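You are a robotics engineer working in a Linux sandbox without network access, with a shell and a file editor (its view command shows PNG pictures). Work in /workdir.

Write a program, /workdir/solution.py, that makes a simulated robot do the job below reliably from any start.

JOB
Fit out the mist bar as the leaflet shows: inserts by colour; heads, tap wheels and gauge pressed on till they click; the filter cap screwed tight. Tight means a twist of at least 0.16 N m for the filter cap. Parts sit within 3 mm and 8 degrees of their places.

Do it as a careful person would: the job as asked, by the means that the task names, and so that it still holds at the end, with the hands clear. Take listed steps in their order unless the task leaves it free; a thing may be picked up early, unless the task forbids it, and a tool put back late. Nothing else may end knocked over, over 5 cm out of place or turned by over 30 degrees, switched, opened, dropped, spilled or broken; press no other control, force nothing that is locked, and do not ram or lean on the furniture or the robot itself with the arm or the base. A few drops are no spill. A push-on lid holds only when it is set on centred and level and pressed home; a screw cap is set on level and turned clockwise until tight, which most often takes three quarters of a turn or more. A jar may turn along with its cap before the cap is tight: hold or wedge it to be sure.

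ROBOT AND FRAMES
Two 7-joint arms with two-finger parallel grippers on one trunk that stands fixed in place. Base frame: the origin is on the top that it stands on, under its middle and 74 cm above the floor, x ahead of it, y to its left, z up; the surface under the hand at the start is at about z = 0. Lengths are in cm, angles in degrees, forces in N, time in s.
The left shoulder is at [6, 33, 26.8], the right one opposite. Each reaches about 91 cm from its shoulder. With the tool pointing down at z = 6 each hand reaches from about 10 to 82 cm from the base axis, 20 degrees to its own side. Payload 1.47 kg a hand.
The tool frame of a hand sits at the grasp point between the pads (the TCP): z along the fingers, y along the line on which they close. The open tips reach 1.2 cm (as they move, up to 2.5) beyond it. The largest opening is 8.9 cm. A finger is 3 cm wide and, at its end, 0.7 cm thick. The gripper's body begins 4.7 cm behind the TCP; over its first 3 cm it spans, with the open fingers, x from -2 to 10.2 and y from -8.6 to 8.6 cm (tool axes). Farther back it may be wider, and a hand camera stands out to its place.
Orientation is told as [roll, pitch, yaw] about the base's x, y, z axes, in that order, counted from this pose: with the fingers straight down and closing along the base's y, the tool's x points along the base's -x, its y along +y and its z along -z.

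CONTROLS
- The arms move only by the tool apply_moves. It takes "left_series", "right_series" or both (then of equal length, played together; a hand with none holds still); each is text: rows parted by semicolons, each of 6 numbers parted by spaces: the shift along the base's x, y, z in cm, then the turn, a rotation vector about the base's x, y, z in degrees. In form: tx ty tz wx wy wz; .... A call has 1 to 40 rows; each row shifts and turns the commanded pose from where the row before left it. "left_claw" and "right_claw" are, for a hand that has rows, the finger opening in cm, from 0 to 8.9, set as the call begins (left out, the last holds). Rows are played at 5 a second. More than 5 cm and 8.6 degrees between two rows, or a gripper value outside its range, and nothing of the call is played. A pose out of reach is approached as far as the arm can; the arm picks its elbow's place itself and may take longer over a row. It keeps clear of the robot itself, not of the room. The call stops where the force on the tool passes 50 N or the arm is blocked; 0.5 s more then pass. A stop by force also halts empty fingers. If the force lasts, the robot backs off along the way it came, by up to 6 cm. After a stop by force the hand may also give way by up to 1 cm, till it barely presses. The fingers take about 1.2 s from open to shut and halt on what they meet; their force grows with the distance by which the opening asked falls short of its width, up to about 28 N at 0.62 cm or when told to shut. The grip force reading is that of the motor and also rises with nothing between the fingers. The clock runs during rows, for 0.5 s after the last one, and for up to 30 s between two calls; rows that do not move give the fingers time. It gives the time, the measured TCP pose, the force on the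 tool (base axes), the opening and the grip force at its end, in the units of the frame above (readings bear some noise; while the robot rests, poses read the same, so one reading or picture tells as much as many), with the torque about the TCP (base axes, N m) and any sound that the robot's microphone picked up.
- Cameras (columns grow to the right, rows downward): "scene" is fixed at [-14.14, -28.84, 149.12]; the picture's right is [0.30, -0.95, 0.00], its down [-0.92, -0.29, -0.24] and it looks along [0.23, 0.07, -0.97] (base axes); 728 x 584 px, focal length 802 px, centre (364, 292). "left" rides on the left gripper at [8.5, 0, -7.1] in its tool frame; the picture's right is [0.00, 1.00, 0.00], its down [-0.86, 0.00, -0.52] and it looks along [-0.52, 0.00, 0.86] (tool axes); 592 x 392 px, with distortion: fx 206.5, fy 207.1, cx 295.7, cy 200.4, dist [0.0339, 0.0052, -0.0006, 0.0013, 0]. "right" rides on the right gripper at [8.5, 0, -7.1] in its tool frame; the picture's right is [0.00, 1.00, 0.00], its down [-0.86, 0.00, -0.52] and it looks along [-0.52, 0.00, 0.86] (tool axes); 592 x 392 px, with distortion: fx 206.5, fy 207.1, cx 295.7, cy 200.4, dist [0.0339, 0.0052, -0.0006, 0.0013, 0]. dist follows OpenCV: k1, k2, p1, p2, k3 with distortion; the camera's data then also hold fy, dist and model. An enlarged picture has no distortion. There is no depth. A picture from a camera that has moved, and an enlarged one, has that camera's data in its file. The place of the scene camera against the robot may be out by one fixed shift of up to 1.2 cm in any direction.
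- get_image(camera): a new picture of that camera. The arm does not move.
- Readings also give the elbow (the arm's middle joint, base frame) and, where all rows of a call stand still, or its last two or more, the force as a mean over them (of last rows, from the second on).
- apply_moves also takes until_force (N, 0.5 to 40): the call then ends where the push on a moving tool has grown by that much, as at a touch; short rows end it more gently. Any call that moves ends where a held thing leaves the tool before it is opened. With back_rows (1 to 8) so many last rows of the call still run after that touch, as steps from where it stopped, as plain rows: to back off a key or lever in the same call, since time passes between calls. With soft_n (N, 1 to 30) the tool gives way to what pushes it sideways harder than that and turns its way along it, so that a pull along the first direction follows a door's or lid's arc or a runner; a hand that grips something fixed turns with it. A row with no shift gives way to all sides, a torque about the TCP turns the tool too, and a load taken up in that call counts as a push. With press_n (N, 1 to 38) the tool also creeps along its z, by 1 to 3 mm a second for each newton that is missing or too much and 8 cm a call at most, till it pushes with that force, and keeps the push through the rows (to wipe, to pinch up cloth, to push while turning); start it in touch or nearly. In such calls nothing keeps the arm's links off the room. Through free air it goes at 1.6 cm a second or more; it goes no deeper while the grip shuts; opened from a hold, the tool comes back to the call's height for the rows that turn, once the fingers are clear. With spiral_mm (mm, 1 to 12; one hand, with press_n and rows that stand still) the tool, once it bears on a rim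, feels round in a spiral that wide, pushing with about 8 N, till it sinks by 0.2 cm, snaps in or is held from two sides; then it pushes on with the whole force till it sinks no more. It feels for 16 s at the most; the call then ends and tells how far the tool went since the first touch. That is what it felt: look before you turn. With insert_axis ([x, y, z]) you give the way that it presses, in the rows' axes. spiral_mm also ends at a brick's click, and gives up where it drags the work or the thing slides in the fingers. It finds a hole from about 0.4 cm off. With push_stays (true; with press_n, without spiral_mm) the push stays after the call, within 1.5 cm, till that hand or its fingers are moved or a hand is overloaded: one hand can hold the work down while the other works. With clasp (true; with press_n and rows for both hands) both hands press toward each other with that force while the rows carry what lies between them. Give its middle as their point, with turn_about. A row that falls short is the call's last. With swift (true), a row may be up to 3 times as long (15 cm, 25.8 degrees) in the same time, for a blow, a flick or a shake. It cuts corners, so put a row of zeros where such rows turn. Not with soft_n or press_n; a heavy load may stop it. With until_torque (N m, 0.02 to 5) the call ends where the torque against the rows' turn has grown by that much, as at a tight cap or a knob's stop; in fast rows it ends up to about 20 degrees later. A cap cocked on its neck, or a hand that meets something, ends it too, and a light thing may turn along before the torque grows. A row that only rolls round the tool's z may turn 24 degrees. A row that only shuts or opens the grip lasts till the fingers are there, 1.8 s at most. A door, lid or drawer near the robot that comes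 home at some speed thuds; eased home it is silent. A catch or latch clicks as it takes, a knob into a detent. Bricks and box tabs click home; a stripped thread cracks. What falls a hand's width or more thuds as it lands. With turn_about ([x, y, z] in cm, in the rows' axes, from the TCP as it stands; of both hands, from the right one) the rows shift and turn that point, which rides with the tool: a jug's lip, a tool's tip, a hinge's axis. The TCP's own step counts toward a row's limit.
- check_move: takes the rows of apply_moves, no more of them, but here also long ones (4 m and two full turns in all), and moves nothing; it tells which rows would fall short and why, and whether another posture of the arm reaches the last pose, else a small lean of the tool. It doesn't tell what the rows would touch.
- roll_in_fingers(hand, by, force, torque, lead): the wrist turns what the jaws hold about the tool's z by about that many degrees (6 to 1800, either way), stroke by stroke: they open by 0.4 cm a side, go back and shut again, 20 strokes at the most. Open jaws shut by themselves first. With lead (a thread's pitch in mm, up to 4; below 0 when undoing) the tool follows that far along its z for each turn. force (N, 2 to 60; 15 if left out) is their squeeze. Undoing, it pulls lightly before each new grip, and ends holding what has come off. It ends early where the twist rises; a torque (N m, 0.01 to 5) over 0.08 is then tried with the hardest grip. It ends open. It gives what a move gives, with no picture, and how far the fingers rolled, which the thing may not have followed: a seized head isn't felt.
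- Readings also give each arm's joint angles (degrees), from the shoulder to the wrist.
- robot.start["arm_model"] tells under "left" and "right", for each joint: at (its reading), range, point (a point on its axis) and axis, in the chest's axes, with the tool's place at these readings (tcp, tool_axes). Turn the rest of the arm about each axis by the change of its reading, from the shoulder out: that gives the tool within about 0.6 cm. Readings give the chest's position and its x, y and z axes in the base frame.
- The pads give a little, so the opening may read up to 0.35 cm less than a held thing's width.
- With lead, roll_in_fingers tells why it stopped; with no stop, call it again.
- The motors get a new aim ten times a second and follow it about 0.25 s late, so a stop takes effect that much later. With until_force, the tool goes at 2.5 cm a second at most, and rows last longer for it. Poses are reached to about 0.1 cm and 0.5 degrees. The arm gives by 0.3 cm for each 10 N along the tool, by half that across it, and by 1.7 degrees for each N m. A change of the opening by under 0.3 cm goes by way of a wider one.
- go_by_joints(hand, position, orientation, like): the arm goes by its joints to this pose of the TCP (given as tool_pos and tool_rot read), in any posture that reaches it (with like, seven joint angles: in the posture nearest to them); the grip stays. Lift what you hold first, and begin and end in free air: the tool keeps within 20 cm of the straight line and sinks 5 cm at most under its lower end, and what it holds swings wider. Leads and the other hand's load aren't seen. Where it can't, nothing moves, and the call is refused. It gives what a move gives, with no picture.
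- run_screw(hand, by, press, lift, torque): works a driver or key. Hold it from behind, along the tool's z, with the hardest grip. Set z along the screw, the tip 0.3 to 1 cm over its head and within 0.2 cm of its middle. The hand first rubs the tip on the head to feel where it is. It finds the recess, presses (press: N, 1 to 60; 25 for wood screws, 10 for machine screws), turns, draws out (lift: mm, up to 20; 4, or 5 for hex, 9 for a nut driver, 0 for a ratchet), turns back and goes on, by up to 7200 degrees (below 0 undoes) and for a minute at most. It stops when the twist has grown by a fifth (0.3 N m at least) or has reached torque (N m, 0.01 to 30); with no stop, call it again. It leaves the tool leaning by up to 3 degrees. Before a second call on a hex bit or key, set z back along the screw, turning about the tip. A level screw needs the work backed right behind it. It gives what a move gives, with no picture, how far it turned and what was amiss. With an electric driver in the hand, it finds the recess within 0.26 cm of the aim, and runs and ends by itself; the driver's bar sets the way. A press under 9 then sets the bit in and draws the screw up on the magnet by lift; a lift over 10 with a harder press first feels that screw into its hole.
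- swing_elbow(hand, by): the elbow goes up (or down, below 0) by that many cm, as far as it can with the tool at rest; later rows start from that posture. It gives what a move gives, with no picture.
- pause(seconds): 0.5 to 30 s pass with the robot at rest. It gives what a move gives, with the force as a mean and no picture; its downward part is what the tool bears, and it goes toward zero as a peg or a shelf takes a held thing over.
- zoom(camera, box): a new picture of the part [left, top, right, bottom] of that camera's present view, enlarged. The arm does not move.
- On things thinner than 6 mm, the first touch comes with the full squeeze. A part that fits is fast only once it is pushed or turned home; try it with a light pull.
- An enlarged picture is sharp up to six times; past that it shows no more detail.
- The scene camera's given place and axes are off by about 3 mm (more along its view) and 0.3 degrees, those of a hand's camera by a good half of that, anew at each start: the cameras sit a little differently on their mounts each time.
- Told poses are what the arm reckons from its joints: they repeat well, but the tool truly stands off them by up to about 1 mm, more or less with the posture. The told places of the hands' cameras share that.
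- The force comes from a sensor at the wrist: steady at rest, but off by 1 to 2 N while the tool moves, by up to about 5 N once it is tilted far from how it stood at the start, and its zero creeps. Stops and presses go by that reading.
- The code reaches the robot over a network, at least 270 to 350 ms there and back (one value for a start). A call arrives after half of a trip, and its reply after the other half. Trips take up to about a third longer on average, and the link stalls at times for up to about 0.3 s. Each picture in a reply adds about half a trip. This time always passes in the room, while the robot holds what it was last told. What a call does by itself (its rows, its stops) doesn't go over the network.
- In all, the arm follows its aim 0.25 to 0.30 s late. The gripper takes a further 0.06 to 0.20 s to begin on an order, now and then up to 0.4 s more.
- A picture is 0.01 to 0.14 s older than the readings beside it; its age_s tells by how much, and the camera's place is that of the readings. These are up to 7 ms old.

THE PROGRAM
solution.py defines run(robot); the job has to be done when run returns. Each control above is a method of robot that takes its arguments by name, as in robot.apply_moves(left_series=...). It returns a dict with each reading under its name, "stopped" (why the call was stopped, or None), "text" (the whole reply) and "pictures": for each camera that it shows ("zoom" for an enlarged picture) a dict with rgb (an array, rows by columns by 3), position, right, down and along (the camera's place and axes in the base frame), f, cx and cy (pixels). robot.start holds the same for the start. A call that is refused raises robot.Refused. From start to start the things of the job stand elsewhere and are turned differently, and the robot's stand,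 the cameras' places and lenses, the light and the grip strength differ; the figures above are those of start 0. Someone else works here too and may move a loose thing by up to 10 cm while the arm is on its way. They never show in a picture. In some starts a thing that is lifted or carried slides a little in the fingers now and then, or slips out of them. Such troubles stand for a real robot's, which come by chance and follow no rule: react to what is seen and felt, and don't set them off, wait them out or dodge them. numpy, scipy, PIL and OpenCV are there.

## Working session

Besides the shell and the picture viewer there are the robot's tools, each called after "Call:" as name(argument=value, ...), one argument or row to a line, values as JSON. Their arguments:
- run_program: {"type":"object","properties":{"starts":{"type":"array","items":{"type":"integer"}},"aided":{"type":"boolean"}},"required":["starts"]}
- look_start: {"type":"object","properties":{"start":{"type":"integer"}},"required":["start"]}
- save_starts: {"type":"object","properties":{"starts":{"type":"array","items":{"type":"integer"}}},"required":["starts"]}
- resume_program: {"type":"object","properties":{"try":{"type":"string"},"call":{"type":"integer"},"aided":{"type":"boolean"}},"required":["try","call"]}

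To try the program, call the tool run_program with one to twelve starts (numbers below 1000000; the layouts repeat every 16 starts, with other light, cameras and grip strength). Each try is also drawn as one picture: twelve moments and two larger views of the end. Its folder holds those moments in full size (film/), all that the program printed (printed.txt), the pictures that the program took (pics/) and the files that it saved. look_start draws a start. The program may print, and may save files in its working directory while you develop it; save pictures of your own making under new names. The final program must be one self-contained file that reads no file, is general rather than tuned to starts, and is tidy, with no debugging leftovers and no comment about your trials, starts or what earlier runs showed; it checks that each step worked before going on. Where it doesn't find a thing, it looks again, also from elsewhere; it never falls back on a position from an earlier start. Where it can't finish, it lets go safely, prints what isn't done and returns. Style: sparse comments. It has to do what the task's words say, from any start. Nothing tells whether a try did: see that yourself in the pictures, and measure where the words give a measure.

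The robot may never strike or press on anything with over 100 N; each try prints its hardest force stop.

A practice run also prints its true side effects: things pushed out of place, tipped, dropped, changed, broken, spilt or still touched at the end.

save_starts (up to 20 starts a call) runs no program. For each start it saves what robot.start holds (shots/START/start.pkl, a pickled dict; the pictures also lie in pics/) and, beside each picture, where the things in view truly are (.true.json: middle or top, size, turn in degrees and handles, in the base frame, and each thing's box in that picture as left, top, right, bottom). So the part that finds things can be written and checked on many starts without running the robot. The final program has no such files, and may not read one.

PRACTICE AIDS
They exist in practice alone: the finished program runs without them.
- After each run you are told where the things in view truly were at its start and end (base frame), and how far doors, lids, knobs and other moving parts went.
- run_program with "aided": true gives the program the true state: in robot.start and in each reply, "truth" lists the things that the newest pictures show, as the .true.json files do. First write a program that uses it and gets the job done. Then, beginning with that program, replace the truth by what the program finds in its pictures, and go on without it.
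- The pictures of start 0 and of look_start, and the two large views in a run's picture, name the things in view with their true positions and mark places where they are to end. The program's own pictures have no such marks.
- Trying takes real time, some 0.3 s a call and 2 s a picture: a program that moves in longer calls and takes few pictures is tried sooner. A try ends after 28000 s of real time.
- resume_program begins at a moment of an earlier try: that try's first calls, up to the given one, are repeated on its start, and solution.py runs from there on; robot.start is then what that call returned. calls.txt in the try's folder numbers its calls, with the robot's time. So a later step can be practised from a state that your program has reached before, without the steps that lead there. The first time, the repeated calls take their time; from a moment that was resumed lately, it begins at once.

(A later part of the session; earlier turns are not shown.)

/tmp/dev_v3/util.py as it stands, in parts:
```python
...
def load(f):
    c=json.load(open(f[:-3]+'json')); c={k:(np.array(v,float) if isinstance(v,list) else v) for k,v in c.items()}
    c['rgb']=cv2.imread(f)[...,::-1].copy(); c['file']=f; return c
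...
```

```bash
cd /workdir/dev; cat p7_job.py; cat dbg.py
```

```text
# ---------------------------------------------------------------- the job

TRAVEL_FLOOR = 6.5  # above any loose part
CAP_TWIST, CAP_PITCH_MM, CAP_SEAT = 0.24, 2, 4.6


@dataclass(eq=False)
class Slot:
    kind: str
    x: float
    y: float
    mouth: float  # height at which the part begins to go on
    seat: float = BAR_TOP

    @property
    def clicks(self):
        return self.kind in ("wheel", "head", "gauge")

    def shares_place(self, other):
        return (self.x, self.y) == (other.x, other.y)


def slots(bar):
    """The places in the leaflet's order."""
    row = [(k - 2) * PITCH for k in range(5)]
    return ([Slot("wheel", STEM_ROW, y, STEM_TOP) for y in row]
            + [Slot(colour, 0, y, SOCKET_TOP) for colour, y in zip(bar.colours, row)]
            + [Slot("head", 0, y, SOCKET_TOP) for y in row]
            + [Slot("gauge", *GAUGE_STEM, STEM_TOP), Slot("screen", *NECK, NECK_TOP),
               Slot("cap", *NECK, NECK_TOP, CAP_SEAT)])


class Bench:
    """What stands on the table, and how the arms move and look among it."""

    def __init__(self, robot):
        self.arms = [Arm(robot, name) for name in ("left", "right")]
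        self.stands = [pillar(arm.base, r, height) for arm in self.arms for r, height in ((6.5, 1), (5, 24))]
        self.stands.append(pillar(np.array([-2.0, 0, 0]), 5, 40))
        self.bar, self.furniture, self.loose, self.filled, self.overview = None, [], [], [], []

    @property
    def fitted(self):
        return [standing(slot.kind, self.bar.at(slot.x, slot.y, slot.seat)) for slot in self.filled]

    @property
    def fixtures(self):
        return self.stands + self.furniture + self.fitted + (self.bar.blocks() if self.bar else [])

    def obstacles(self, *without):
        return self.fixtures + [part for part in self.loose if part not in without]

    def nearest_arm(self, point):
        return min(self.arms, key=lambda arm: flat(point, arm.base))

    def route(self, arm, start, goal, gap, held):
        """Waypoints over everything on the way, as low as that allows; None where there is no way."""
        obstacles = self.obstacles()
        for height, radius in itertools.product((11, 13.5, 16, 20, 26, 34), (0, 40, 27)):
            ends = [np.r_[p[:2], max(p[2], height), p[3:]] for p in (start, goal)]
            turns = [np.r_[(arm.base + radius * heading(arm.azimuth(p)))[:2], p[2:4], 0] for p in ends if radius]
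            stops = ends[:1] + turns + ends[1:]
            steps = [ends[0]]
            for stop in stops[1:]:
                steps += arm.path(steps[-1], stop, 3, 12)
            if (all(arm.clearance(p, gap, [], held, TRAVEL_FLOOR) > 0.8 for p in ends)
                    and all(map(arm.within_reach, steps[4:-1]))
                    and all(arm.clearance(p, gap, obstacles, held, TRAVEL_FLOOR) > 0.8 for p in steps[2:-1])):
                stops = [start] + stops + [goal]
                return [b for a, b in zip(stops, stops[1:]) if np.abs(a - b).max() > 0.01] or [goal]
        return None

    def move(self, arm, goal, gap=None):
        stops = self.route(arm, arm.pose, goal, max(arm.gap, gap or 0), arm.held)
        if stops is None:
            raise Stuck(f"the {arm.name} arm has no clear way")
        arm.go(*stops, gap=gap)

    def park(self, arm):
        if not arm.parked:
            self.move(arm, np.r_[arm.base + [24, 21 * arm.side, 32], 135 * arm.side, 0])
            arm.parked = True
            if arm.tangled:
                arm.call("swing_elbow", hand=arm.name, by=30)

    def travel(self, arm, goal, gap=None):
        """Moves one arm, with the other out of its way."""
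        for other in self.arms:
            if other is not arm or arm.tangled:
                self.park(other)
        arm.parked = False
        self.move(arm, goal, gap)

    def look(self, arm, point, yaw, tilt=0, distance=22, zoom=2.2):
        """A picture of the point from the free viewpoint that is nearest to the one asked for."""
        options = itertools.product(range(-180, 180, 15), {tilt, 0, 20, -15, -25}, (0, 5, 12))
        obstacles = self.obstacles()
        for turn, lean, farther in sorted(options, key=lambda o: abs(o[0]) + 2 * abs(o[1] - tilt) + 6 * o[2]):
            pose = arm.viewpoint(point, yaw + turn, lean, distance + farther)
            if (arm.within_reach(pose) and arm.clearance(pose, arm.gap, obstacles, floor=TRAVEL_FLOOR) > 1.2
                    and self.route(arm, arm.pose, pose, arm.gap, None)):
                self.travel(arm, pose)
                view = arm.picture(point, zoom)
                view.fixtures = self.fixtures
                return view
        raise Stuck("there is no free viewpoint")

    def wide_looks(self, arm, requests):
        """Pictures for those of the (point, yaw, tilt, distance) that can be taken."""
        views = []
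        for request in requests:
            with suppress(Stuck):
                views.append(self.look(arm, *request, zoom=1.8))
        return views

    def survey(self):
        """Finds everything on the table, and calibrates both hand cameras on the bar."""
        for arm in self.arms:
            arm.play(arm.rows([np.r_[arm.position[:2], 36, arm.pose[3:]]], 4, 8))
        for x in (35, 46, 26):
            views = {arm: self.wide_looks(arm, [(np.array([x, arm.side * y, 0]), 90 * arm.side, 7, 46)
                                                for y in (59, 42, 25, 8)]) for arm in self.arms}
            self.overview = sum(views.values(), [])
            bar = find_bar(self.overview)
            if bar:
                break
        else:
            raise Stuck("the bar was not found")
        self.bar, self.furniture = bar, find_leaflet(self.overview, bar) + find_cloth(self.overview)
        for arm in reversed(self.arms):
            views[arm] += self.wide_looks(arm, [(bar.at(-1, 0, BAR_TOP), bar.yaw + arm.side * yaw, *rest)
                                                for yaw, *rest in ((90, -25, 17), (180, 0, 24), (270, -25, 17))])
            for view in views[arm]:
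                view.fix = arm.fix
            self.bar, _ = fit_bar(self.bar, views[arm], 1.0, 0.6, fix=arm.fix)
        for view in self.overview:
            view.fixtures = self.fixtures
        self.loose = find_parts(self.overview, SHAPES)

    def update(self, view):
        """Brings the list of loose parts in line with a new picture; returns the parts that it shows."""
        found = find_parts([view], SHAPES)
        self.loose = [part for part in self.loose
                      if view.masked[view.pixels(view.project(part.centre))] or not -1 < match(part, [view], 0.45).score < 0.1]
        for part in found:
            if part.score > 0.45 and not any(flat(part.centre, known.centre) < 1.5 for known in self.loose):
                self.loose.append(part)
        return found

    def search(self, kind, last):
        """Looks over the table, from where the part was last, until one more of its kind shows."""
        if kind == "bar":
            self.survey()
            return
        known = [part for part in self.loose if part.kind == kind]
        grid = [np.array([x, y, 0.0]) for x in (14, 34, 54) for y in self.bar.origin[1] + np.arange(-54, 60, 16)]
        for point in [last * [1, 1, 0]] + sorted(grid, key=lambda point: flat(point, last)):
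            arm = self.nearest_arm(point)
            for view in self.wide_looks(arm, [(point, 90 * arm.side, 7, 32)]):
                self.update(view)
            if any(part.kind == kind and part not in known for part in self.loose):
                return

    def examine(self, arm, part, yaw, thorough):
        """Measures a loose part from close by, and from two sides unless it plainly stands."""
        views = [self.look(arm, part.centre, yaw)]
        found = [p for p in self.update(views[0]) if p.kind == part.kind and flat(p.centre, part.centre) < 1.5]
        self.loose = [p for p in self.loose if p is not part and p not in found]
        if not found:
            raise Lost(part.kind, part.centre)
        solid = locate(found[0], views)
        self.loose.append(solid)
        if thorough or solid.lean > 8 or solid.score < 0.6:
            views += [self.look(arm, solid.centre, bearing(solid.axis) + side, -30, 24, 3) for side in (0, 180)]
            solid = locate(solid, views)
        if solid.shape.bore:
            low, high = (hollowness(solid, views, height) for height in (0, solid.shape.height))
            if (0.2 if high is None else high) > (0.2 if low is None else low):
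                solid = locate(solid.flipped(), views)
        self.loose[-1] = solid
        return solid, views


class Job(Bench):
    def __init__(self, robot):
        super().__init__(robot)
        self.failed = []

    def fitting_yaw(self, arm):
        return self.bar.yaw + 90 * arm.side

    def serves(self, arm, slot):
        return arm.within_reach(np.r_[self.bar.at(slot.x, slot.y, 13), self.fitting_yaw(arm), 0])

    def direct(self, grasp, slot):
        return grasp.final_tilt == 0 and not grasp.lying and self.serves(grasp.arm, slot)

    def ranked_grasps(self, part, slot):
        def merit(grasp):
            arm = grasp.arm
            fitting = np.r_[self.bar.at(slot.x, slot.y), self.fitting_yaw(arm), 0]
            tried = sum(flat(grasp.pose, other.pose) < 3 and grasp.unlike(other) < 25 for other in self.failed)
            return (grasp.merit + 1.5 * self.direct(grasp, slot) - 1.5 * tried
                    - 0.002 * abs(arm.twist(grasp.pose) - arm.twist(fitting)))

        return sorted(grasps(part, self.arms, self.obstacles(part)), key=merit, reverse=True)

    def choose_grasp(self, part, slot):
        for grasp in self.ranked_grasps(part, slot)[:12]:
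            arm = grasp.arm
            stops = self.route(arm, arm.pose, grasp.pose, grasp.gap, None)
            routine = grasp.pose[4] == 0 and 21 < flat(grasp.pose, arm.base) < 66
            if stops and (routine or arm.reaches(*stops)):
                return grasp
        raise Stuck(f"there is no way to grip the {named(part.kind)}")

    def handy(self, part, slot):
        """Whether a part that rests so is easy to take further."""
        return any(grasp.room > 0.6 and grasp.arm.stretch(grasp.pose) > CRAMPED + 1
                   and (self.direct(grasp, slot) if part.lean < 10 else not grasp.lying)
                   for grasp in grasps(part, self.arms, self.obstacles()))

    def resting_place(self, arm, tilt, slot):
        """The pose that sets the held part on a level, free spot from where it can go on to the slot."""
        start, held, obstacles = arm.pose, arm.held, self.obstacles()
        points = np.array([(x, y, 0.0) for x in np.arange(16, 50, 1.5) for y in np.arange(-56, 56, 1.5)])
        free = np.min([thing.distance(points + UP * 0.5) for thing in obstacles], axis=0) - held.shape.radius
        away = np.array([np.linalg.norm(points - a.base, axis=1) for a in self.arms])
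        served = away[[self.serves(a, slot) for a in self.arms]].min(0, initial=np.inf) < 61
        keep = served & (away.min(0) > 24.5) & (free > 3)
        cost = (np.linalg.norm(points[keep, :2] - start[:2], axis=1) / 30 - np.minimum(free[keep], 6) / 3
                + 8 * np.maximum(roughness(self.overview, points[keep]), 0.2))
        gap = 2 * held.shape.radius + 1.4
        for point in points[keep][np.argsort(cost)[:200]]:
            for twist in sorted(range(30, 360, 30), key=lambda twist: abs(twist - arm.twist(start))):
                pose = pose_for(held, point, arm.azimuth(point) + twist, tilt)
                if (arm.within_reach(pose) and arm.clearance(pose, gap, obstacles) > 1.0
                        and self.handy(held.moved(attitude(*pose[3:]), pose[:3]), slot)):
                    stops = self.route(arm, start, pose, gap, held)
                    if stops and (abs(tilt) < 10 or arm.reaches(*stops)):
                        return pose
        raise Stuck("there is no free spot to set a part down")

    def rake(self, arm, part):
        """One finger has landed on a board's edge: draws the part away from that side."""
        pose, across, unloaded = arm.pose, arm.rotation[:, 1], arm.reading("moment")
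        arm.play([np.r_[0, 0, -0.3, 0, 0, 0]] + [np.zeros(6)] * 3)
        away = -across * np.sign(np.cross(UP, arm.reading("moment") - unloaded) @ across)
        arm.play([np.r_[0, 0, 0.4, 0, 0, 0]])
        goal = pose + np.r_[(arm.gap / 2 + 1.4) * away + 0.1 * UP, 0, 0]
        if arm.clearance(goal, arm.gap, self.obstacles(part)) > 0:
            arm.feel(goal, force=5)
            part.centre = part.centre + (arm.position - pose[:3]) * [1, 1, 0] - 0.8 * away

    def pick(self, part, slot, views):
        """Hovers over the part, checks its place once more, and grips it; returns the grasp."""
        grasp = self.choose_grasp(part, slot)
        arm, hover = grasp.arm, max(grasp.pose[2], part.centre[2] + part.depth + 4)
        self.failed.append(grasp)
        self.travel(arm, np.r_[grasp.pose[:2], hover, grasp.pose[3:]], grasp.gap)
        view = arm.picture(part.centre, 2.2)
        self.loose.remove(part)
        part = locate(part, views + [view])
        if fit_solid(part, [view], [0.2, 0.2, 0.001, 0.01, 0.01, 0.01], 0.2).score < 0.3:
            raise Lost(part.kind, part.centre)
        self.loose.append(part)
        options = [g for g in grasps(part, [arm], self.obstacles(part)) if g.unlike(grasp) < 15]
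        if not options:
            raise Stuck(f"the {named(part.kind)} does not rest as it seemed to")
        grasp = min(options, key=grasp.unlike)
        if abs(arm.gap - grasp.gap) > 0.3:
            arm.grip(grasp.gap)
        touched = arm.feel(np.r_[grasp.pose[:2], hover - 0.3, grasp.pose[3:]], grasp.pose, force=4)
        short = np.linalg.norm(arm.position - grasp.pose[:3])
        if short > min(0.65, part.shape.radius / 2):
            if touched and part.lean > 60 and short < LEVELS[1]:
                self.rake(arm, part)
            raise Stuck(f"the fingers did not get down around the {named(part.kind)}")
        if touched:
            arm.play([np.r_[0, 0, 0.08, 0, 0, 0]])
        arm.grip(0)
        self.loose.remove(part)
        arm.held = Solid(part.kind, (part.centre - arm.position) @ arm.rotation * [1, 0, 1], grasp.held.axis)
        if not arm.holding():
            arm.held = None
            arm.grip(grasp.gap)
            raise Lost(part.kind, part.centre)
        self.failed.pop()
        return grasp

    def measure_held(self, arm, view):
        if not arm.holding():
            raise Stuck(f"the {named(arm.held.kind)} left the fingers")
        axes = arm.rotation
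        arm.held = in_fingers(arm.carried(), view, axes).moved(axes.T, -arm.position @ axes)

    def release(self, arm, extra):
        load = max(arm.reading("ft_force")[2], 0)
        arm.held = None
        arm.play([np.r_[0, 0, GIVE * load, 0, 0, 0]] + [np.zeros(6)] * 4, arm.gap + extra)

    def set_down(self, arm, tilt, slot):
        pose = self.resting_place(arm, tilt, slot)
        self.travel(arm, pose + [0, 0, LEVELS[1] + 1.2, 0, 0])
        point = arm.carried().centre * [1, 1, 0]
        self.measure_held(arm, arm.picture(arm.carried().centre, 2.5))
        tilt = float(np.clip(level_tilt(arm.held, pose[4]), LOWEST_TILT - 3, HIGHEST_TILT + 3))
        pose = pose_for(arm.held, point, pose[3], tilt)
        arm.feel(pose + [0, 0, LEVELS[1] + 0.7, 0, 0], pose - [0, 0, 0.4, 0, 0], force=2.5, stride=0.2)
        self.loose.append(arm.carried())
        self.loose[-1].score = 1.0
        self.release(arm, 1.4)

    def align(self, arm, slot, height):
        """Measures the held part and the bar in one picture; returns the pose with its foot on the slot at z = 0."""
        yaw = self.fitting_yaw(arm)
        self.travel(arm, pose_for(arm.held, self.bar.at(slot.x, slot.y, height), yaw, level_tilt(arm.held, 0)))
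        view = arm.picture(arm.carried().at(0), 1.9)
        bar, share = fit_bar(self.bar, [view], 1.0, 0.5, self.fitted + [arm.carried()], view.fix)
        if share < 0.15 and slot.kind != "cap":  # the cap hides most of the marks
            raise Lost("bar", bar.origin)
        if share < 0.4:
            bar, view.fix = self.bar, arm.fix
        self.measure_held(arm, view)
        tilt = level_tilt(arm.held, 0)
        if abs(tilt) > (3 if slot.kind == "cap" else 12):
            raise Stuck(f"the {named(slot.kind)} has turned in the fingers")
        return pose_for(arm.held, bar.at(slot.x, slot.y), yaw, tilt)

    def enter(self, arm, slot):
        """Brings the held part past the slot's mouth; returns the pose with its foot at z = 0."""
        top = max([slot.mouth] + [s.seat + SHAPES[s.kind].height for s in self.filled if s.shares_place(slot)])
        inside = slot.mouth - (0.15 if slot.kind == "cap" else 0.55)
        for aside in (0, 0, 0.15, -0.15):
            pose = self.align(arm, slot, top + 2)
            pose[:3] += aside * heading(pose[3])
            arm.play(arm.rows([pose + [0, 0, top + 0.6, 0, 0]], 1, 3, rest=1))
            arm.feel(pose + [0, 0, inside - 0.3, 0, 0], force=7 if slot.clicks else 3.5, stride=0.3)
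            if inside < arm.position[2] - pose[2] < top + 0.35 and slot.kind != "cap" and arm.holding():
                arm.play([np.zeros(6)] * 3, press_n=12 if slot.clicks else 5, spiral_mm=4)
            if not arm.holding():
                raise Stuck(f"the {named(slot.kind)} left the fingers")
            if arm.position[2] - pose[2] < inside:
                return np.r_[arm.position[:2], pose[2:]]
        raise Stuck(f"the {named(slot.kind)} does not go on")

    def press(self, arm, slot, force):
        """Presses on the part's top with the closed fingertips; returns how far it stands above its seat."""
        pose = np.r_[arm.position[:2], slot.seat + SHAPES[slot.kind].height + tip_reach(0), arm.pose[3], 0]
        arm.go(pose + [0, 0, 2.2, 0, 0])
        arm.grip(0)
        arm.feel(pose - [0, 0, 0.9, 0, 0], force=force, stride=0.25)
        return arm.position[2] - pose[2]

    def screw(self, arm, slot):
        """Rolls the cap on until the twist is reached; true if it is then down on its seat."""
        grip = np.r_[arm.position[:2], CAP_SEAT + 1.2 + tip_reach(arm.gap), arm.pose[3], 0]
        arm.held = None
        for _ in range(4):
            arm.call("roll_in_fingers", hand=arm.name, by=1440, force=30, torque=CAP_TWIST, lead=CAP_PITCH_MM)
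            if "torque asked" in arm.state["text"]:
                return abs(self.press(arm, slot, 4)) < 0.25
            arm.grip(7)
            arm.feel(np.r_[grip[:3], arm.pose[3], 0], force=5)
        return False

    def fit(self, arm, slot):
        """Puts the held part on; returns whether it is home."""
        arm.heard.clear()
        pose = self.enter(arm, slot)
        if slot.kind == "cap":
            return self.screw(arm, slot)
        deeper, force, leeway = (0.75, 17, 0.6) if slot.clicks else (0.3, 3.5, 0.35)
        if not arm.heard_click():
            arm.feel(pose + [0, 0, slot.seat - deeper, 0, 0], force=force, stride=0.25)
        clicked = slot.clicks and arm.heard_click()
        if not clicked and arm.position[2] - pose[2] > slot.seat + leeway:
            raise Stuck(f"the {named(slot.kind)} does not go down to its seat")
        self.release(arm, 0.9)
        if clicked:
            return True
        rise = self.press(arm, slot, 26 if slot.clicks else 3)
        if abs(rise) > 0.4:
            raise Lost(slot.kind, arm.position)
        return not slot.clicks or arm.heard_click() or rise < 0.1

    def attempt(self, slot):
        """Takes a part one step toward the slot; returns whether it is home, or None while it is still loose."""
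        target = self.bar.at(slot.x, slot.y)
        parts = sorted((p for p in self.loose if p.kind == slot.kind),
                       key=lambda p: 0.02 * flat(p.centre, target) + 2 * (p.lean > 8) + 4 * (p.score < 0.45))
        if not parts:
            raise Lost(slot.kind, target)
        neighbours = [p for p in self.loose if p not in parts and p.distance(parts[0].centre) < 5]
        plans = ((part, self.ranked_grasps(part, slot)) for part in parts + neighbours)
        part, options = next((plan for plan in plans if plan[1]), (parts[0], []))
        arm = options[0].arm if options else self.nearest_arm(part.centre)
        thorough = any(flat(grasp.pose, part.centre) < 3 for grasp in self.failed)
        part, views = self.examine(arm, part, options[0].pose[3] if options else 90 * arm.side, thorough)
        grasp = self.pick(part, slot, views)
        if part.kind == slot.kind and self.direct(grasp, slot):
            return self.fit(grasp.arm, slot)
        return self.set_down(grasp.arm, grasp.final_tilt, slot)

    def empty_hands(self, slot):
        for arm in self.arms:
            if arm.holding():
                self.set_down(arm, level_tilt(arm.held, arm.pose[4]), slot)
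            elif arm.held:
                kind, arm.held = arm.held.kind, None
                raise Lost(kind, arm.position)

    def fill(self, slot):
        """Keeps at the slot, taking up each mishap; returns whether its part is home."""
        missing = []
        for _ in range(12):
            try:
                self.empty_hands(slot)
                while missing:
                    self.search(*missing.pop())
                home = self.attempt(slot)
                if home is not None:
                    self.filled.append(slot)
                    return home
            except Lost as lost:
                print(lost)
                missing.append((lost.kind, lost.place))
            except Stuck as trouble:
                print(trouble)
        return False

    def withdraw(self, slot):
        """Puts down whatever is still held, and takes both hands away."""
        with suppress(Stuck):
            self.empty_hands(slot)
        for arm in self.arms:
            with suppress(Stuck):
                self.park(arm)


def run(robot):
    job = Job(robot)
    try:
        job.survey()
    except Stuck as trouble:
        print(f"Nothing is done: {trouble}")
        return
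    places, done = slots(job.bar), []
    for slot in 2 * places:
        beneath = [other for other in places[:places.index(slot)] if other.shares_place(slot)]
        if slot not in job.filled and all(other in done for other in beneath) and job.fill(slot):
            done.append(slot)
    job.withdraw(places[-1])
    for slot in places:
        if slot not in done:
            print(f"Not done: the {named(slot.kind)} {slot.y + 2 * PITCH:.1f} cm along the bar from the first socket")


import builtins, traceback, time as _t
_log = open('log.txt', 'w')
def _f(v):
    if isinstance(v, Solid): return f"<{v.kind} {_f(v.centre)} l{v.lean:.1f} h{bearing(v.axis):.0f} s{v.score:.2f}>"
    if isinstance(v, Bar): return f"<bar {_f(v.origin[:2])} {v.yaw:.2f}>"
    if isinstance(v, Grasp): return f"<{v.arm.name} {_f(v.pose)} gap{v.gap:.1f} fin{v.final_tilt} room{v.room:.2f} held{_f(v.held.centre)}>"
    if isinstance(v, Slot): return f"<{v.kind} y{v.y:.1f}>"
    if isinstance(v, Arm): return v.name[0].upper()
    if isinstance(v, (View, Job)): return ''
    if isinstance(v, (np.ndarray, list, tuple)): return '[' + ' '.join(_f(x) for x in v) + ']'
    if isinstance(v, (float, np.floating)): return f"{v:.2f}"
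    return str(v)
def _w(*a): builtins.print(*a, file=_log, flush=True)
def print(*a): _w('!!', *a); builtins.print(*a)
def _trace(owner, name, after=None):
    f = getattr(owner, name) if owner else globals()[name]
    def g(*a, **k):
        r = f(*a, **k)
        _w(name, *(after(r, *a) if after else [_f(x) for x in a] + ['->', _f(r)]))
        return r
    setattr(owner, name, g) if owner else globals().__setitem__(name, g)
_n = [0]; _call = Arm.call; _pic = Arm.picture; _reach = Arm.reaches
def _c(s, control, **k):
    r = _call(s, control, **k); _n[0] += 1; st = s.state
    ex = [l[:110] for l in st['text'].split('\n') if l and not l.startswith(('left_', 'right_', 'left j', 'right j', 'chest', 'clock'))]
    _w(f"  #{_n[0]} {st['clock']} {_f(s)} {_f(s.pose)} F{st[s.name+'_ft_force']} g{s.gap:.2f} j{[round(j) for j in st[s.name+'_joint angles'][:5]]}", {a: b for a, b in k.items() if 'series' not in a and a != 'swift'} or '', ex or '')
    return r
def _p(s, *a):
    _n[0] += 1; _w(f"  #{_n[0]} pic"); return _pic(s, *a)
def _r(s, *a):
    _n[0] += 1; r = _reach(s, *a); _w(f"  #{_n[0]} check {r}"); return r
Arm.call = _c; Arm.picture = _p; Arm.reaches = _r
_trace(Job, 'survey', lambda r, j: [_f(j.bar), _f(j.loose), _f([a.fix * [1, 1, 1, 57, 57, 57] for a in j.arms])])
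for _k in ('examine', 'pick', 'resting_place', 'fit', 'press', 'search', 'rake'): _trace(Job, _k)
_trace(None, 'locate', lambda r, g, v: [_f(g), len(v), '->', _f(r)])
_trace(None, 'in_fingers', lambda r, g, *a: [_f(g), '->', _f(r)])
_trace(Job, 'measure_held', lambda r, j, a, v: [_f(a.held), f'tilt {level_tilt(a.held, 0):.1f}'])
_trace(None, 'fit_bar', lambda r, *a: [_f(r), _f(a[1][0].fix * [1, 1, 1, 57, 57, 57])])
_trace(None, 'hollowness', lambda r, *a: [_f(r)])
_run = run
def run(robot):
    try: _run(robot)
    except Exception: _w(traceback.format_exc()); raise
```

```bash
cd /workdir/dev; cat mock.py; cat mockall.sh lg.sh ex.sh show.py lib.py t_cal.py t_probe.py
```

```text
import sys,pickle,os,time,copy
os.chdir('/tmp'); exec(open('/workdir/solution.py').read())
k=int(sys.argv[1]); SLIP=float(sys.argv[2]) if len(sys.argv)>2 else 0; rng=np.random.default_rng(int(sys.argv[3]) if len(sys.argv)>3 else 0)
_log=open(f'/tmp/mock{k}.txt','w')
Wd=pickle.load(open(f'/workdir/dev/worlds/{k}.pkl','rb')); BAR=Bar(*Wd['bar']); W=[Solid(*p,1.0) for p in Wd['parts']]; DONE=[]
class Mock:
    class Refused(Exception): pass
    def __init__(s):
        s.start=pickle.load(open(f'/workdir/shots/{k}/start.pkl','rb')); s.st={a:b for a,b in s.start.items() if a!='pictures'}; s.pics=0
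        s.A={n:Arm(s,n) for n in ('left','right')}; s.held={n:None for n in s.A}
        for n,a in s.A.items(): a.state=s.st
        s.wound={n:a.pose[3] for n,a in s.A.items()}
    def put(s,n,p,R):
        a=s.A[n]; s.st[n+'_tool_pos']=list(p); s.st[n+'_tool_rot']=list(Rotation.from_matrix(R@TOOL_DOWN).as_euler('xyz',degrees=True))
        s.wound[n]+=turned(bearing(R[:,1])-90-s.wound[n]); tw=s.wound[n]-a.azimuth(p)
        if not 0<tw<360: print('TWIST',tw)
        s.st[n+'_elbow']=list(a.base+50*UP); s.st[n+'_joint angles']=[0]*6+[(tw-180)*a.side]
        if s.held[n]:
            w,h=s.held[n]; c=h.moved(R,p); w.centre,w.axis=c.centre,c.axis
    def drop(s,n,far=0):
        w,_=s.held[n]; s.held[n]=None
        on=BAR.blocks()[1].distance(w.centre*[1,1,0])<0
        if on and not far: DONE.append(w); return
        if far:
            while True:
                c=w.centre+rng.normal(0,far,3); far+=.3
                if all(b.distance(c*[1,1,0])>3 for b in BAR.blocks()+find_leaflet()+find_cloth()) and all(flat(c,q.centre)>4 for q in W if q is not w): break
            w.centre=c; w.axis=[UP,heading(rng.uniform(0,360)),-UP if w.kind in ('wheel','cap','gauge') else UP][rng.integers(3)]
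        w.axis=UP*np.sign(w.axis[2]) if abs(w.axis[2])>.7 else heading(bearing(w.axis)); w.centre[2]=w.depth
        if w.kind in INSERTS+('screen',) and w.axis[2]<0: w.axis=-w.axis
    def apply_moves(s,**o):
        n='left' if 'left_series' in o else 'right'; a=s.A[n]; rows=np.array([r.split() for r in o[n+'_series'].split(';')],float); text=''; stop=None
        f=3 if o.get('swift') else 1
        assert len(rows)<=40 and np.linalg.norm(rows[:,:3],axis=1).max()<=5*f and all(np.linalg.norm(r[3:])<=(8.6*f if r[:5].any() else 24*f) for r in rows),rows
        if n+'_claw' in o:
            g=o[n+'_claw']
            if s.held[n] and g>a.gap: s.drop(n)
            elif g<a.gap and not s.held[n]:
                for w in W:
                    if w.distance(a.position+a.rotation[:,2]*1.8)<1.0 and g<2*w.shape.radius<a.gap: s.held[n]=(w,w.moved(a.rotation.T,-a.position@a.rotation)); g=2*w.shape.radius-.1; DONE[:]=[d for d in DONE if d is not w]; break
            s.st[n+'_finger_gap']=g
        for r in rows:
            s.st['clock']+=max(.2,np.linalg.norm(r[:3])/2.5 if 'until_force' in o else 0)
            s.put(n,a.position+r[:3],spin(np.radians(r[3:]))@a.rotation)
            if s.held[n]:
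                w=s.held[n][0]; on=BAR.blocks()[1].distance(w.centre*[1,1,0])<0; fl=(5.3 if w.kind=='cap' else 3) if on else 0
                if r[2]<-.01 and w.centre[2]-w.depth<fl:
                    s.put(n,a.position+UP*(fl-w.centre[2]+w.depth),a.rotation); stop='touch'; text='heard: snap'*int(on and w.kind in ('wheel','head','gauge')); break
                if o.get('swift') and rng.random()<SLIP: print('SLIP',w.kind); s.drop(n,2); s.st[n+'_finger_gap']=0; stop='left the tool'; break
            elif 'until_force' in o and a.gap<.3 and r[2]<0:
                tops=[w.centre[2]+w.depth for w in DONE if flat(w.centre,a.position)<1]
                if tops and a.position[2]-2.44<max(tops): s.put(n,a.position+UP*(max(tops)+2.44-a.position[2]),a.rotation); stop='touch'; break
            if o.get('swift'):
                c=a.clearance(a.pose,a.gap,[w for w in W if not s.held[n] or w is not s.held[n][0]]+BAR.blocks()+find_leaflet()+find_cloth())
                if c<-.15: print('NEAR',n,a.pose.round(1),round(c,2))
        s.st['clock']=round(s.st['clock']+.9,1)
        return dict(copy.deepcopy(s.st),stopped=stop,text=text)
    def roll_in_fingers(s,hand,**o):
        a=s.A[hand]
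        if s.held[hand]: s.put(hand,a.position-UP*.7,a.rotation); s.drop(hand)
        s.st[hand+'_finger_gap']=7.2; s.st['clock']+=30
        return dict(copy.deepcopy(s.st),stopped=None,text='stopped: the twist at the wrist rose to the torque asked for')
    def swing_elbow(s,**o): return dict(copy.deepcopy(s.st),stopped=None,text='')
    def check_move(s,**o): return dict(text='')
    def zoom(s,camera,box):
        a=s.A[camera]; ax=a.mount_axes@a.rotation.T; z=592/(box[2]-box[0]); s.pics+=1; s.st['clock']+=.5
        return dict(pictures=dict(zoom=dict(rgb=np.zeros((392,592,3),'u1'),f=a.lens.f[0]*z,cx=(a.lens.c[0]-box[0])*z,cy=(a.lens.c[1]-box[1])*z,position=a.position+a.rotation@a.mount,right=ax[0],down=ax[1],along=ax[2])))
def cp(w,score=.9): return Solid(w.kind,w.centre.copy(),w.axis.copy(),score)
def sees(v,w): return v.inside(v.project(w.centre),10)
find_bar=lambda v:BAR; fit_bar=lambda *a,**k:(BAR,1.0)
_L=[Block(c) for c in Wd['leaf']]; _C=[Block(c) for c in Wd['cloth']]
find_leaflet=lambda *a:_L; find_cloth=lambda *a:_C
def find_parts(views,kinds,*a): return [cp(w) for w in W if w.kind in kinds and w not in DONE and w.centre[2]<4 and any(sees(v,w) for v in views)]
def match(s,views,span): return cp(s,-1 if not sees(views[0],s) else float(any(w.kind==s.kind and flat(w.centre,s.centre)<1 for w in W)))
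locate=lambda s,v:fit_solid(s,v)
def fit_solid(s,views,*a,**k):
    w=min((w for w in W if w.kind==s.kind),key=lambda w:np.linalg.norm(w.centre-s.centre))
    return cp(w) if np.linalg.norm(w.centre-s.centre)<1.2 else cp(s,0.1)
hollowness=lambda s,v,h:None if h==0 else 0; roughness=lambda v,p:np.zeros(len(p))
if os.path.exists('/workdir/dev/mock_extra.py'): exec(open('/workdir/dev/mock_extra.py').read())
t0=time.time(); m=Mock(); run(m)
print(f'layout {k}: fitted {len(DONE)} calls {_n[0]} pics {m.pics} clock {m.st["clock"]:.0f} cpu {time.time()-t0:.0f}')
cd /workdir/dev; ls worlds | sed 's/.pkl//' | sort -n | xargs -P2 -I{} sh -c "python3 mock.py {} $1 $2 2>&1 | uniq | tail -${N:-6} > /tmp/mock_out{}.txt"; for k in $(ls worlds | sed 's/.pkl//' | sort -n); do cat /tmp/mock_out$k.txt; done
# lg.sh RUN from to  (call numbers)
awk -v a=$2 -v b=$3 '{if ($1 ~ /^#[0-9]+$/) n=substr($1,2)+0; if (n>=a && n<=b) print}' /workdir/runs/$1/log.txt | sed -E 's/.stops so far[^N]*N.,? ?//; s/\[.stopped in row ([0-9]+).*force on the tool changed.*/STOP\1/; s/ j\[[^]]*\]//; s/  \[\[.*\]\] ->/ ->/; s/\{.until_force.: ([0-9.]+)\}/uf\1/; s/\{.(left|right)_claw.: ([0-9]+\.?[0-9]?)[0-9]*\}/claw\2/' | cut -c1-${W:-200}
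# ex.sh RUN : events with the last call number
awk '{if ($1 ~ /^#[0-9]+$/) n=$1; if ($1=="!!") print n, substr($0,4,70)}' /workdir/runs/$1/log.txt | awk '{k=$0; sub(/^#[0-9]+ /,"",k); if (k!=p) {if (c>1) print "   x" c; print; c=0}; p=k; c++} END {if (c>1) print "   x" c}'
from lib import *
import sys
mont([picfile(sys.argv[1],int(n)) for n in sys.argv[2:]],3 if len(sys.argv)>4 else 2,520,344)
import glob,json,os
exec(''.join(open(f).read() for f in sorted(glob.glob('/workdir/dev/p[1-8]_*.py'))))
from util import load
from mont import mont
from truth import truth
def views(run,fix=None): return [View(load(f),fix) for f in sorted(glob.glob(f'/workdir/runs/{run}/pics/*zoom.png'))]
import re
def picfile(run,n):
    ns=[int(m[1]) for l in open(f'/workdir/runs/{run}/log.txt') for m in [re.match(r'\s+#(\d+) pic',l)] if m]
    return sorted(glob.glob(f'/workdir/runs/{run}/pics/*zoom.png'),key=lambda f:int(os.path.basename(f).split('_')[0]))[ns.index(n)]
def fixes(run):
    l=[l for l in open(f'/workdir/runs/{run}/log.txt') if l.startswith('survey')][0]
    return [np.array(x.split(),float)/[1,1,1,57,57,57] for x in re.search(r'\[\[(.*?)\] \[(.*?)\]\]\s*$',l).groups()]
def pic(run,n,side=None):
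    f=picfile(run,n)
    if side is None:
        side=0
        for l in open(f'/workdir/runs/{run}/log.txt'):
            m=re.match(r'\s+#(\d+) [\d.]+ ([LR]) ',l)
            if m and int(m[1])<n: side='LR'.index(m[2])
    return View(load(f),fixes(run)[side])
def draw(view,solids,up=1):
    im=cv2.resize(view.rgb[...,::-1].clip(0,255).astype('u1'),None,fx=up,fy=up,interpolation=cv2.INTER_CUBIC)
    for s,c in zip(solids,[(0,0,255),(0,255,0),(255,0,255),(255,255,0)]*9):
        for u,v in (view.project(s.edges(view.eye)[0] if isinstance(s,Solid) else s.edges()[0])+.5)*up: cv2.circle(im,(int(u),int(v)),1,c,-1) if up>1 else cv2.circle(im,(int(u),int(v)),0,c,-1)
    return im
from lib import *
import sys,re
def survey_views(run):
    out={'L':[],'R':[]}; side=None
    for l in open(f'/workdir/runs/{run}/log.txt'):
        if l.startswith('survey'): break
        m=re.match(r'\s+#(\d+) [\d.]+ ([LR]) ',l)
        if m: side=m[2]
        m=re.match(r'\s+#(\d+) pic',l)
        if m: out[side].append(int(m[1]))
    fs=sorted(glob.glob(f'/workdir/runs/{run}/pics/*zoom.png'),key=lambda f:int(os.path.basename(f).split('_')[0]))
    ns=sorted(out['L']+out['R'])
    return {s:[View(load(fs[ns.index(n)])) for n in out[s]] for s in out}
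if __name__=='__main__':
  for run in sys.argv[1:]:
    V=survey_views(run); bar=find_bar(V['L'][:4]+V['R'][:4]); o=[]
    for s in 'RL':
        fix=np.zeros(6)
        for v in V[s]: v.fix=fix
        for it in range(3):
            bar,q=fit_bar(bar,V[s],1.0,.6,fix=fix); o.append(f"{s} {bar.origin[:2].round(2)} {bar.yaw:.2f} q{q:.2f} {(fix*[1,1,1,57,57,57]).round(2)}")
    print(run,*(o if os.environ.get('V') else [o[0],o[3]]),sep='\n  ')
  mont([draw(v,[bar]) for v in V['L'][4:]],3,520,344)
from lib import *
import pickle,re
class Rb: start=pickle.load(open('/workdir/shots/0/start.pkl','rb'))
A={n:Arm(Rb,n) for n in ('left','right')}
D=pickle.load(open('/workdir/runs/017_start0/probe.pkl','rb'))
last=None
for tag,name,n,P,t in D:
    m=re.search(r'row ([\d, ]+) \(row \d+: (.*?);',t); bad=set(map(int,m[1].split(','))) if m else set()
    ok=[i for i in range(len(P)) if n+i not in bad]
    key=(tag,P[0][2],P[0][4])
    if key!=last: print(f"\n{tag} z{P[0][2]} t{P[0][4]:.0f}:",end=' '); last=key
    if not ok: print('-'+(m[2][:1] if m[2][0]=='j' else ''),end=' '); continue
    p=P[max(ok)]; a=A[name]; base=A['right'].base
    pts,mg=hand_points(4.0); w=p[:3]+pts@attitude(*p[3:]).T; d=np.linalg.norm((w-base)[:,:2],axis=1); k=np.argmin(d)
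    wr,asd=a.wrist(p); why='' if not m else {'the arm would meet the robot\'s body':'','the arm would meet the other arm':'o'}.get(m[2],m[2][:7])
    print(f"{a.twist(p):.0f}:r{flat(p,base):.0f}|{d[k]:.1f}@{w[k,2]:.0f}|w{flat(wr-7.6*asd,base):.0f}{why}",end=' ')
print()
for tag,name,n,P,t in D:
    m=re.search(r'row ([\d, ]+) \(row \d+: (.*?);',t)
    if tag!='other' or not m or 'other' not in m[2]: continue
    bad=set(map(int,m[1].split(','))); ok=[i for i in range(len(P)) if n+i not in bad]
    if not ok: continue
    p=P[max(ok)]; pts,mg=hand_points(4.0); w=p[:3]+pts@attitude(*p[3:]).T; base=A['right'].base
    wr,asd=A['left'].wrist(p); beh=wr-7.6*asd
    print(f"{np.min(np.linalg.norm(w-base-26.8*UP,axis=1)-mg):.1f}/{flat(beh,base):.0f}",end=' ')
```

```bash
cd /workdir/dev; python3 t_probe.py; cat e10.py | head -60; cat mkworld.py; cat truth.py
```

```text
own z3.5 t-30: - 45:r23|11.7@17|w16 75:r16|8.3@7|w18joint 4 105:r14|7.9@8|w22 135:r12|8.3@2|w24 165:r11|8.1@2|w25 195:r11|8.1@2|w25 225:r12|8.3@2|w24 255:r14|7.9@8|w22 285:r16|8.3@7|w18 315:r24|12.6@17|w17joint 4 -j 
own z3.5 t0: 15:r21|10.4@10|w21 45:r20|12.8@10|w20 75:r17|9.7@8|w17 105:r17|9.7@8|w17 135:r18|11.6@12|w18joint 4 165:r17|12.4@22|w17joint 4 195:r17|12.4@22|w17joint 4 225:r17|10.6@12|w17joint 4 255:r18|10.7@8|w18joint 4 285:r18|10.7@8|w18joint 4 315:r18|11.1@10|w18joint 4 345:r18|7.4@10|w18joint 4 
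own z3.5 t45: 15:r11|7.8@15|w30 45:r12|8.1@3|w29 75:r13|7.9@8|w26 105:r16|8.3@6|w22 135:r23|11.0@14|w17joint 4 -j - 225:r25|12.6@14|w18 255:r16|8.3@6|w22 285:r13|7.9@8|w26 315:r12|8.1@3|w29 345:r11|7.8@15|w30 
own z3.5 t65: 15:r12|8.8@4|w37 45:r12|8.1@4|w35 75:r12|7.8@6|w30 105:r16|8.3@6|w26 -j - - 225:r26|13.1@8|w20 255:r16|8.3@6|w26 285:r12|7.8@6|w30 315:r12|8.1@4|w35 345:r12|8.8@4|w37 
own z11.0 t-30: - 45:r23|11.7@25|w16joint 2 75:r15|7.3@14|w18 105:r13|7.0@16|w21 135:r11|7.3@10|w23 165:r10|7.2@10|w24 195:r10|7.2@10|w24 225:r11|7.3@10|w23 255:r12|6.1@16|w21 285:r15|7.3@14|w18 315:r23|11.7@25|w16joint 4 -j 
own z11.0 t0: 15:r18|7.4@17|w18 45:r14|7.6@16|w14joint 4 75:r14|6.7@16|w14 105:r14|6.7@16|w14 135:r13|6.7@19|w13joint 2 165:r13|8.6@29|w13joint 2 195:r13|8.6@29|w13joint 2 225:r13|6.7@19|w13joint 2 255:r14|6.7@16|w14 285:r14|6.7@16|w14 315:r13|6.7@17|w13joint 2 345:r18|7.4@17|w18 
own z11.0 t45: 15:r11|7.8@23|w30 45:r11|7.1@10|w28 75:r12|7.0@15|w25 105:r15|7.3@14|w21 135:r24|11.8@21|w17joint 4 -j - 225:r26|13.4@21|w18 255:r15|7.3@14|w21 285:r12|7.0@15|w25 315:r11|7.1@10|w28 345:r11|7.8@23|w30 
own z11.0 t65: 15:r11|7.8@11|w36 45:r12|8.1@11|w35 75:r12|7.8@14|w30 105:r15|7.3@14|w26 -j - - 225:r23|11.0@16|w19 255:r15|7.3@14|w26 285:r12|7.8@14|w30 315:r12|8.1@11|w35 345:r11|7.8@11|w36 
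other z3.5 t-30: 35:r12|6.5@8|w21 88:r23|12.3@17|w17o 142:r29|9.6@28|w16o 214:r15|7.1@7|w17 276:r11|7.3@2|w23 337:r10|7.3@2|w24 
other z3.5 t0: 31:r18|10.7@8|w18o 91:r18|11.5@8|w18o 151:r18|7.3@10|w18o 211:r18|10.7@8|w18o 271:r18|11.5@12|w18o 331:r18|13.6@22|w18o 
other z3.5 t50: 33:r16|8.0@5|w22 95:r12|8.1@3|w31 157:r10|7.0@3|w31 209:r21|15.8@8|w34 269:r21|10.4@15|w17o - 
other z14.0 t-30: 34:r15|9.2@19|w23o 87:r24|13.2@28|w18o 145:r26|6.6@39|w13o 212:r17|9.1@17|w18o 274:r15|11.3@13|w26o 334:r14|11.2@13|w28o 
other z14.0 t0: 31:r19|11.7@19|w19o 91:r18|11.5@19|w18o 148:r22|11.3@20|w22o 211:r19|11.7@19|w19o 271:r19|12.5@22|w19o 330:r20|15.6@32|w20o 
other z14.0 t50: 33:r16|8.0@16|w22the arm 93:r16|12.1@14|w34o 154:r15|11.9@14|w36o 214:r15|10.3@18|w30o 267:r24|12.6@23|w19o - 
12.2/17 8.7/16 12.2/18 11.4/18 12.6/18 12.2/18 11.4/18 12.6/18 11.7/17 10.4/23 12.4/18 10.7/13 10.1/18 12.0/26 14.2/28 12.1/19 10.7/18 11.0/22 12.1/19 11.7/19 15.0/20 12.7/34 12.2/36 12.0/30 12.1/19 
def run(robot):
    import pickle, time
    job = Job(robot); L, R = job.arms; out = []
    for arm in job.arms:
        arm.play(arm.rows([np.r_[arm.position[:2], 36, arm.pose[3:]]], 4, 8))
    for arm in job.arms:
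        job.park(arm); arm.grip(4); arm.call("swing_elbow", hand=arm.name, by=30)
    t0 = time.time()
    def probe(arm, poses, tag):
        rows = arm.rows([np.r_[poses[0][:2], 20, poses[0][3:]], poses[0]], 40, 120); n = len(rows)
        rows += [np.r_[b[:3] - a[:3], 0, 0, 0] for a, b in zip(poses, poses[1:])]
        out.append((tag, arm.name, n, poses, robot.check_move(**{f"{arm.name}_series": series(rows[:40])})["text"]))
    for z in (3.5, 11):
        for tilt in (-30, 0, 45, 65):
            for twist in range(15, 360, 30):
                if time.time() - t0 < 900:
                    probe(R, [np.r_[(R.base + r * heading(10))[:2], z, 10 + twist, tilt] for r in np.arange(26, 6.9, -1.0)], "own")
    for z in (3.5, 14):
        for tilt in (-30, 0, 50):
            for twist in range(30, 360, 60):
                if time.time() - t0 < 1300:
                    P = [R.base + r * heading(60) for r in np.arange(30, 6.9, -1.0)]
                    probe(L, [np.r_[p[:2], z, L.azimuth(P[10]) + twist, tilt] for p in P], "other")
    pickle.dump(out, open("probe.pkl", "wb")); print(len(out), time.time() - t0)
from t_job import *
for run in sys.argv[1:]:
    k=int(run.split('start')[1])%16; A,V,bar,F=scene(run); P=find_parts(V,SHAPES)
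    W=sum([[resting(p,next(v for v in V if v.inside(v.project(p.centre),20))) for p in P if p.kind==kd][:n] for kd,n in KIT.items()],[])
    pickle.dump(dict(bar=(bar.origin,bar.yaw,bar.colours),leaf=[b.corners for b in find_leaflet(V,bar)],cloth=[b.corners for b in find_cloth(V)],parts=[(p.kind,p.centre,p.axis) for p in W]),open(f'worlds/{k}.pkl','wb'))
import json,glob,numpy as np,sys
def truth(k):
    out=[]
    for f in sorted(glob.glob(f'/workdir/shots/{k}/pics/*.true.json'))+sorted(glob.glob(f'/workdir/runs/*_start{k}/pics/000*.true.json')):
        for t in json.load(open(f))['things']:
            if not any(t['name']==o['name'] and np.linalg.norm(np.subtract(t['centre'],o['centre']))<1 for o in out): out.append(t)
    return out
if __name__=='__main__':
    for k in map(int,sys.argv[1:]):
        print(k,'; '.join(f"{t['name'].replace('flow insert','').replace('tap ','').replace('mist ','').replace('filter ','')} {t['centre']} "+(f"y{t['yaw']} t{t['tilt']}" if t['tilt'] or 'bar' in t['name'] else '') for t in sorted(truth(k),key=lambda t:t['name'])))
```

```bash
cd /workdir/dev; ls ../runs | tr '\n' ' '; for s in 22 24 28 30 15; do echo == $s; sh ex.sh 016_start$s | head -30; done; python3 -c "
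import pickle
s=pickle.load(open('/workdir/shots/0/start.pkl','rb')); import pprint; pprint.pprint(s['arm_model'],width=200)"
```

```text
002_start1 003_start1 004_start1 005_start1 005_start10 006_start0 006_start1 006_start12 006_start14 006_start4 006_start6 006_start7 006_start8 007_start1 007_start14 007_start2 007_start4 008_start2 009_start2 010_start0 010_start1 010_start2 010_start3 010_start4 010_start5 010_start6 010_start7 011_start1 011_start2 011_start4 011_start5 012_start1 012_start2 012_start4 013_start0 013_start1 013_start2 013_start3 013_start4 013_start6 014_start2 015_start2 016_start11 016_start13 016_start15 016_start17 016_start21 016_start22 016_start23 016_start24 016_start26 016_start28 016_start30 016_start9 017_start0 == 22
#39 the wheel is not where it should be
   x2
#178 the wheel does not go on
#199 the wheel has turned in the fingers
#241 the wheel is not where it should be
   x12
#1169 the left arm fell short of its pose
   x12
#1228 the cap does not go on
   x12
#1519 the wheel is not where it should be
   x12
#2291 the left arm fell short of its pose
   x12
#2335 the cap does not go on
   x3
#2390 the left arm fell short of its pose
#2390 the cap is not where it should be
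#2400 the cap has turned in the fingers
   x2
#2445 the cap does not go on
   x5
#2562 Not done: the wheel 17.6 cm along the bar from the first socket
#2562 Not done: the gauge 22.6 cm along the bar from the first socket
#2562 Not done: the cap 28.0 cm along the bar from the first socket
== 24
#236 there is no way to grip the red insert
   x12
#493 the cap is not where it should be
   x12
#552 there is no way to grip the red insert
   x12
#706 the cap is not where it should be
   x12
#770 Not done: the red insert 17.6 cm along the bar from the first socket
#770 Not done: the head 17.6 cm along the bar from the first socket
#770 Not done: the cap 28.0 cm along the bar from the first socket
== 28
#63 the wheel is not where it should be
#222 the left arm fell short of its pose
   x120
#343 Not done: the head 8.8 cm along the bar from the first socket
#343 Not done: the head 13.2 cm along the bar from the first socket
#343 Not done: the head 17.6 cm along the bar from the first socket
#343 Not done: the gauge 22.6 cm along the bar from the first socket
#343 Not done: the screen 28.0 cm along the bar from the first socket
#343 Not done: the cap 28.0 cm along the bar from the first socket
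== 30
#98 there is no way to grip the wheel
   x12
#298 there is no way to grip the yellow insert
   x12
#583 the head is not where it should be
#668 the fingers did not get down around the wheel
#2208 there is no free spot to set a part down
   x13
== 15
#304 the gauge is not where it should be
   x24
#1781 Not done: the gauge 22.6 cm along the bar from the first socket
{'left': {'at': [32.44, -9.87, 6.91, 110.55, 1.23, 79.25, -140.93],
          'axis': [[0.0, 0.0, -1.0], [0.5365, 0.8439, 0.0], [0.1447, -0.092, -0.9852], [0.6326, 0.7742, 0.0206], [-0.7632, 0.6187, 0.1864], [0.6297, 0.7769, -0.0004], [0.0002, 0.0003, 1.0]],
          'point': [[6.0, 33.0, 0.0], [6.0, 33.0, 0.0], [1.76, 35.69, 28.87], [5.75, 32.41, 29.76], [32.91, 10.18, 30.99], [32.91, 10.18, 30.99], [38.82, 5.39, 21.29]],
          'range': [[-175.0, 175.0], [-116.0, 118.0], [-175.0, 175.0], [-3.0, 181.0], [-175.0, 175.0], [-95.0, 178.0], [-175.0, 175.0]],
          'slides': [False, False, False, False, False, False, False],
          'tcp': [38.81, 5.39, 6.31],
          'tool_axes': [[-1.0, -0.0008, 0.0002], [-0.0008, 1.0, -0.0003], [-0.0002, -0.0003, -1.0]]},
 'right': {'at': [-55.9, -26.72, 42.65, 128.97, 18.66, 72.24, 157.69],
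           'axis': [[0.0, 0.0, 1.0], [0.8281, 0.5606, 0.0], [-0.2521, 0.3724, 0.8932], [0.2698, 0.9135, -0.3047], [0.881, -0.3618, -0.3047], [0.3799, 0.925, 0.0001], [0.0003, 0.0, -1.0]],
           'point': [[6.0, -33.0, 0.0], [6.0, -33.0, 0.0], [-1.39, -22.09, 26.17], [3.49, -22.95, 27.91], [36.68, -33.9, 24.47], [36.68, -33.9, 24.47], [43.71, -36.79, 14.77]],
           'range': [[-175.0, 175.0], [-116.0, 118.0], [-175.0, 175.0], [-3.0, 181.0], [-175.0, 175.0], [-95.0, 178.0], [-175.0, 175.0]],
           'slides': [False, False, False, False, False, False, False],
           'tcp': [43.72, -36.79, -0.21],
           'tool_axes': [[-1.0, 0.0003, -0.0003], [0.0003, 1.0, 0.0], [0.0003, 0.0, -1.0]]}}
```

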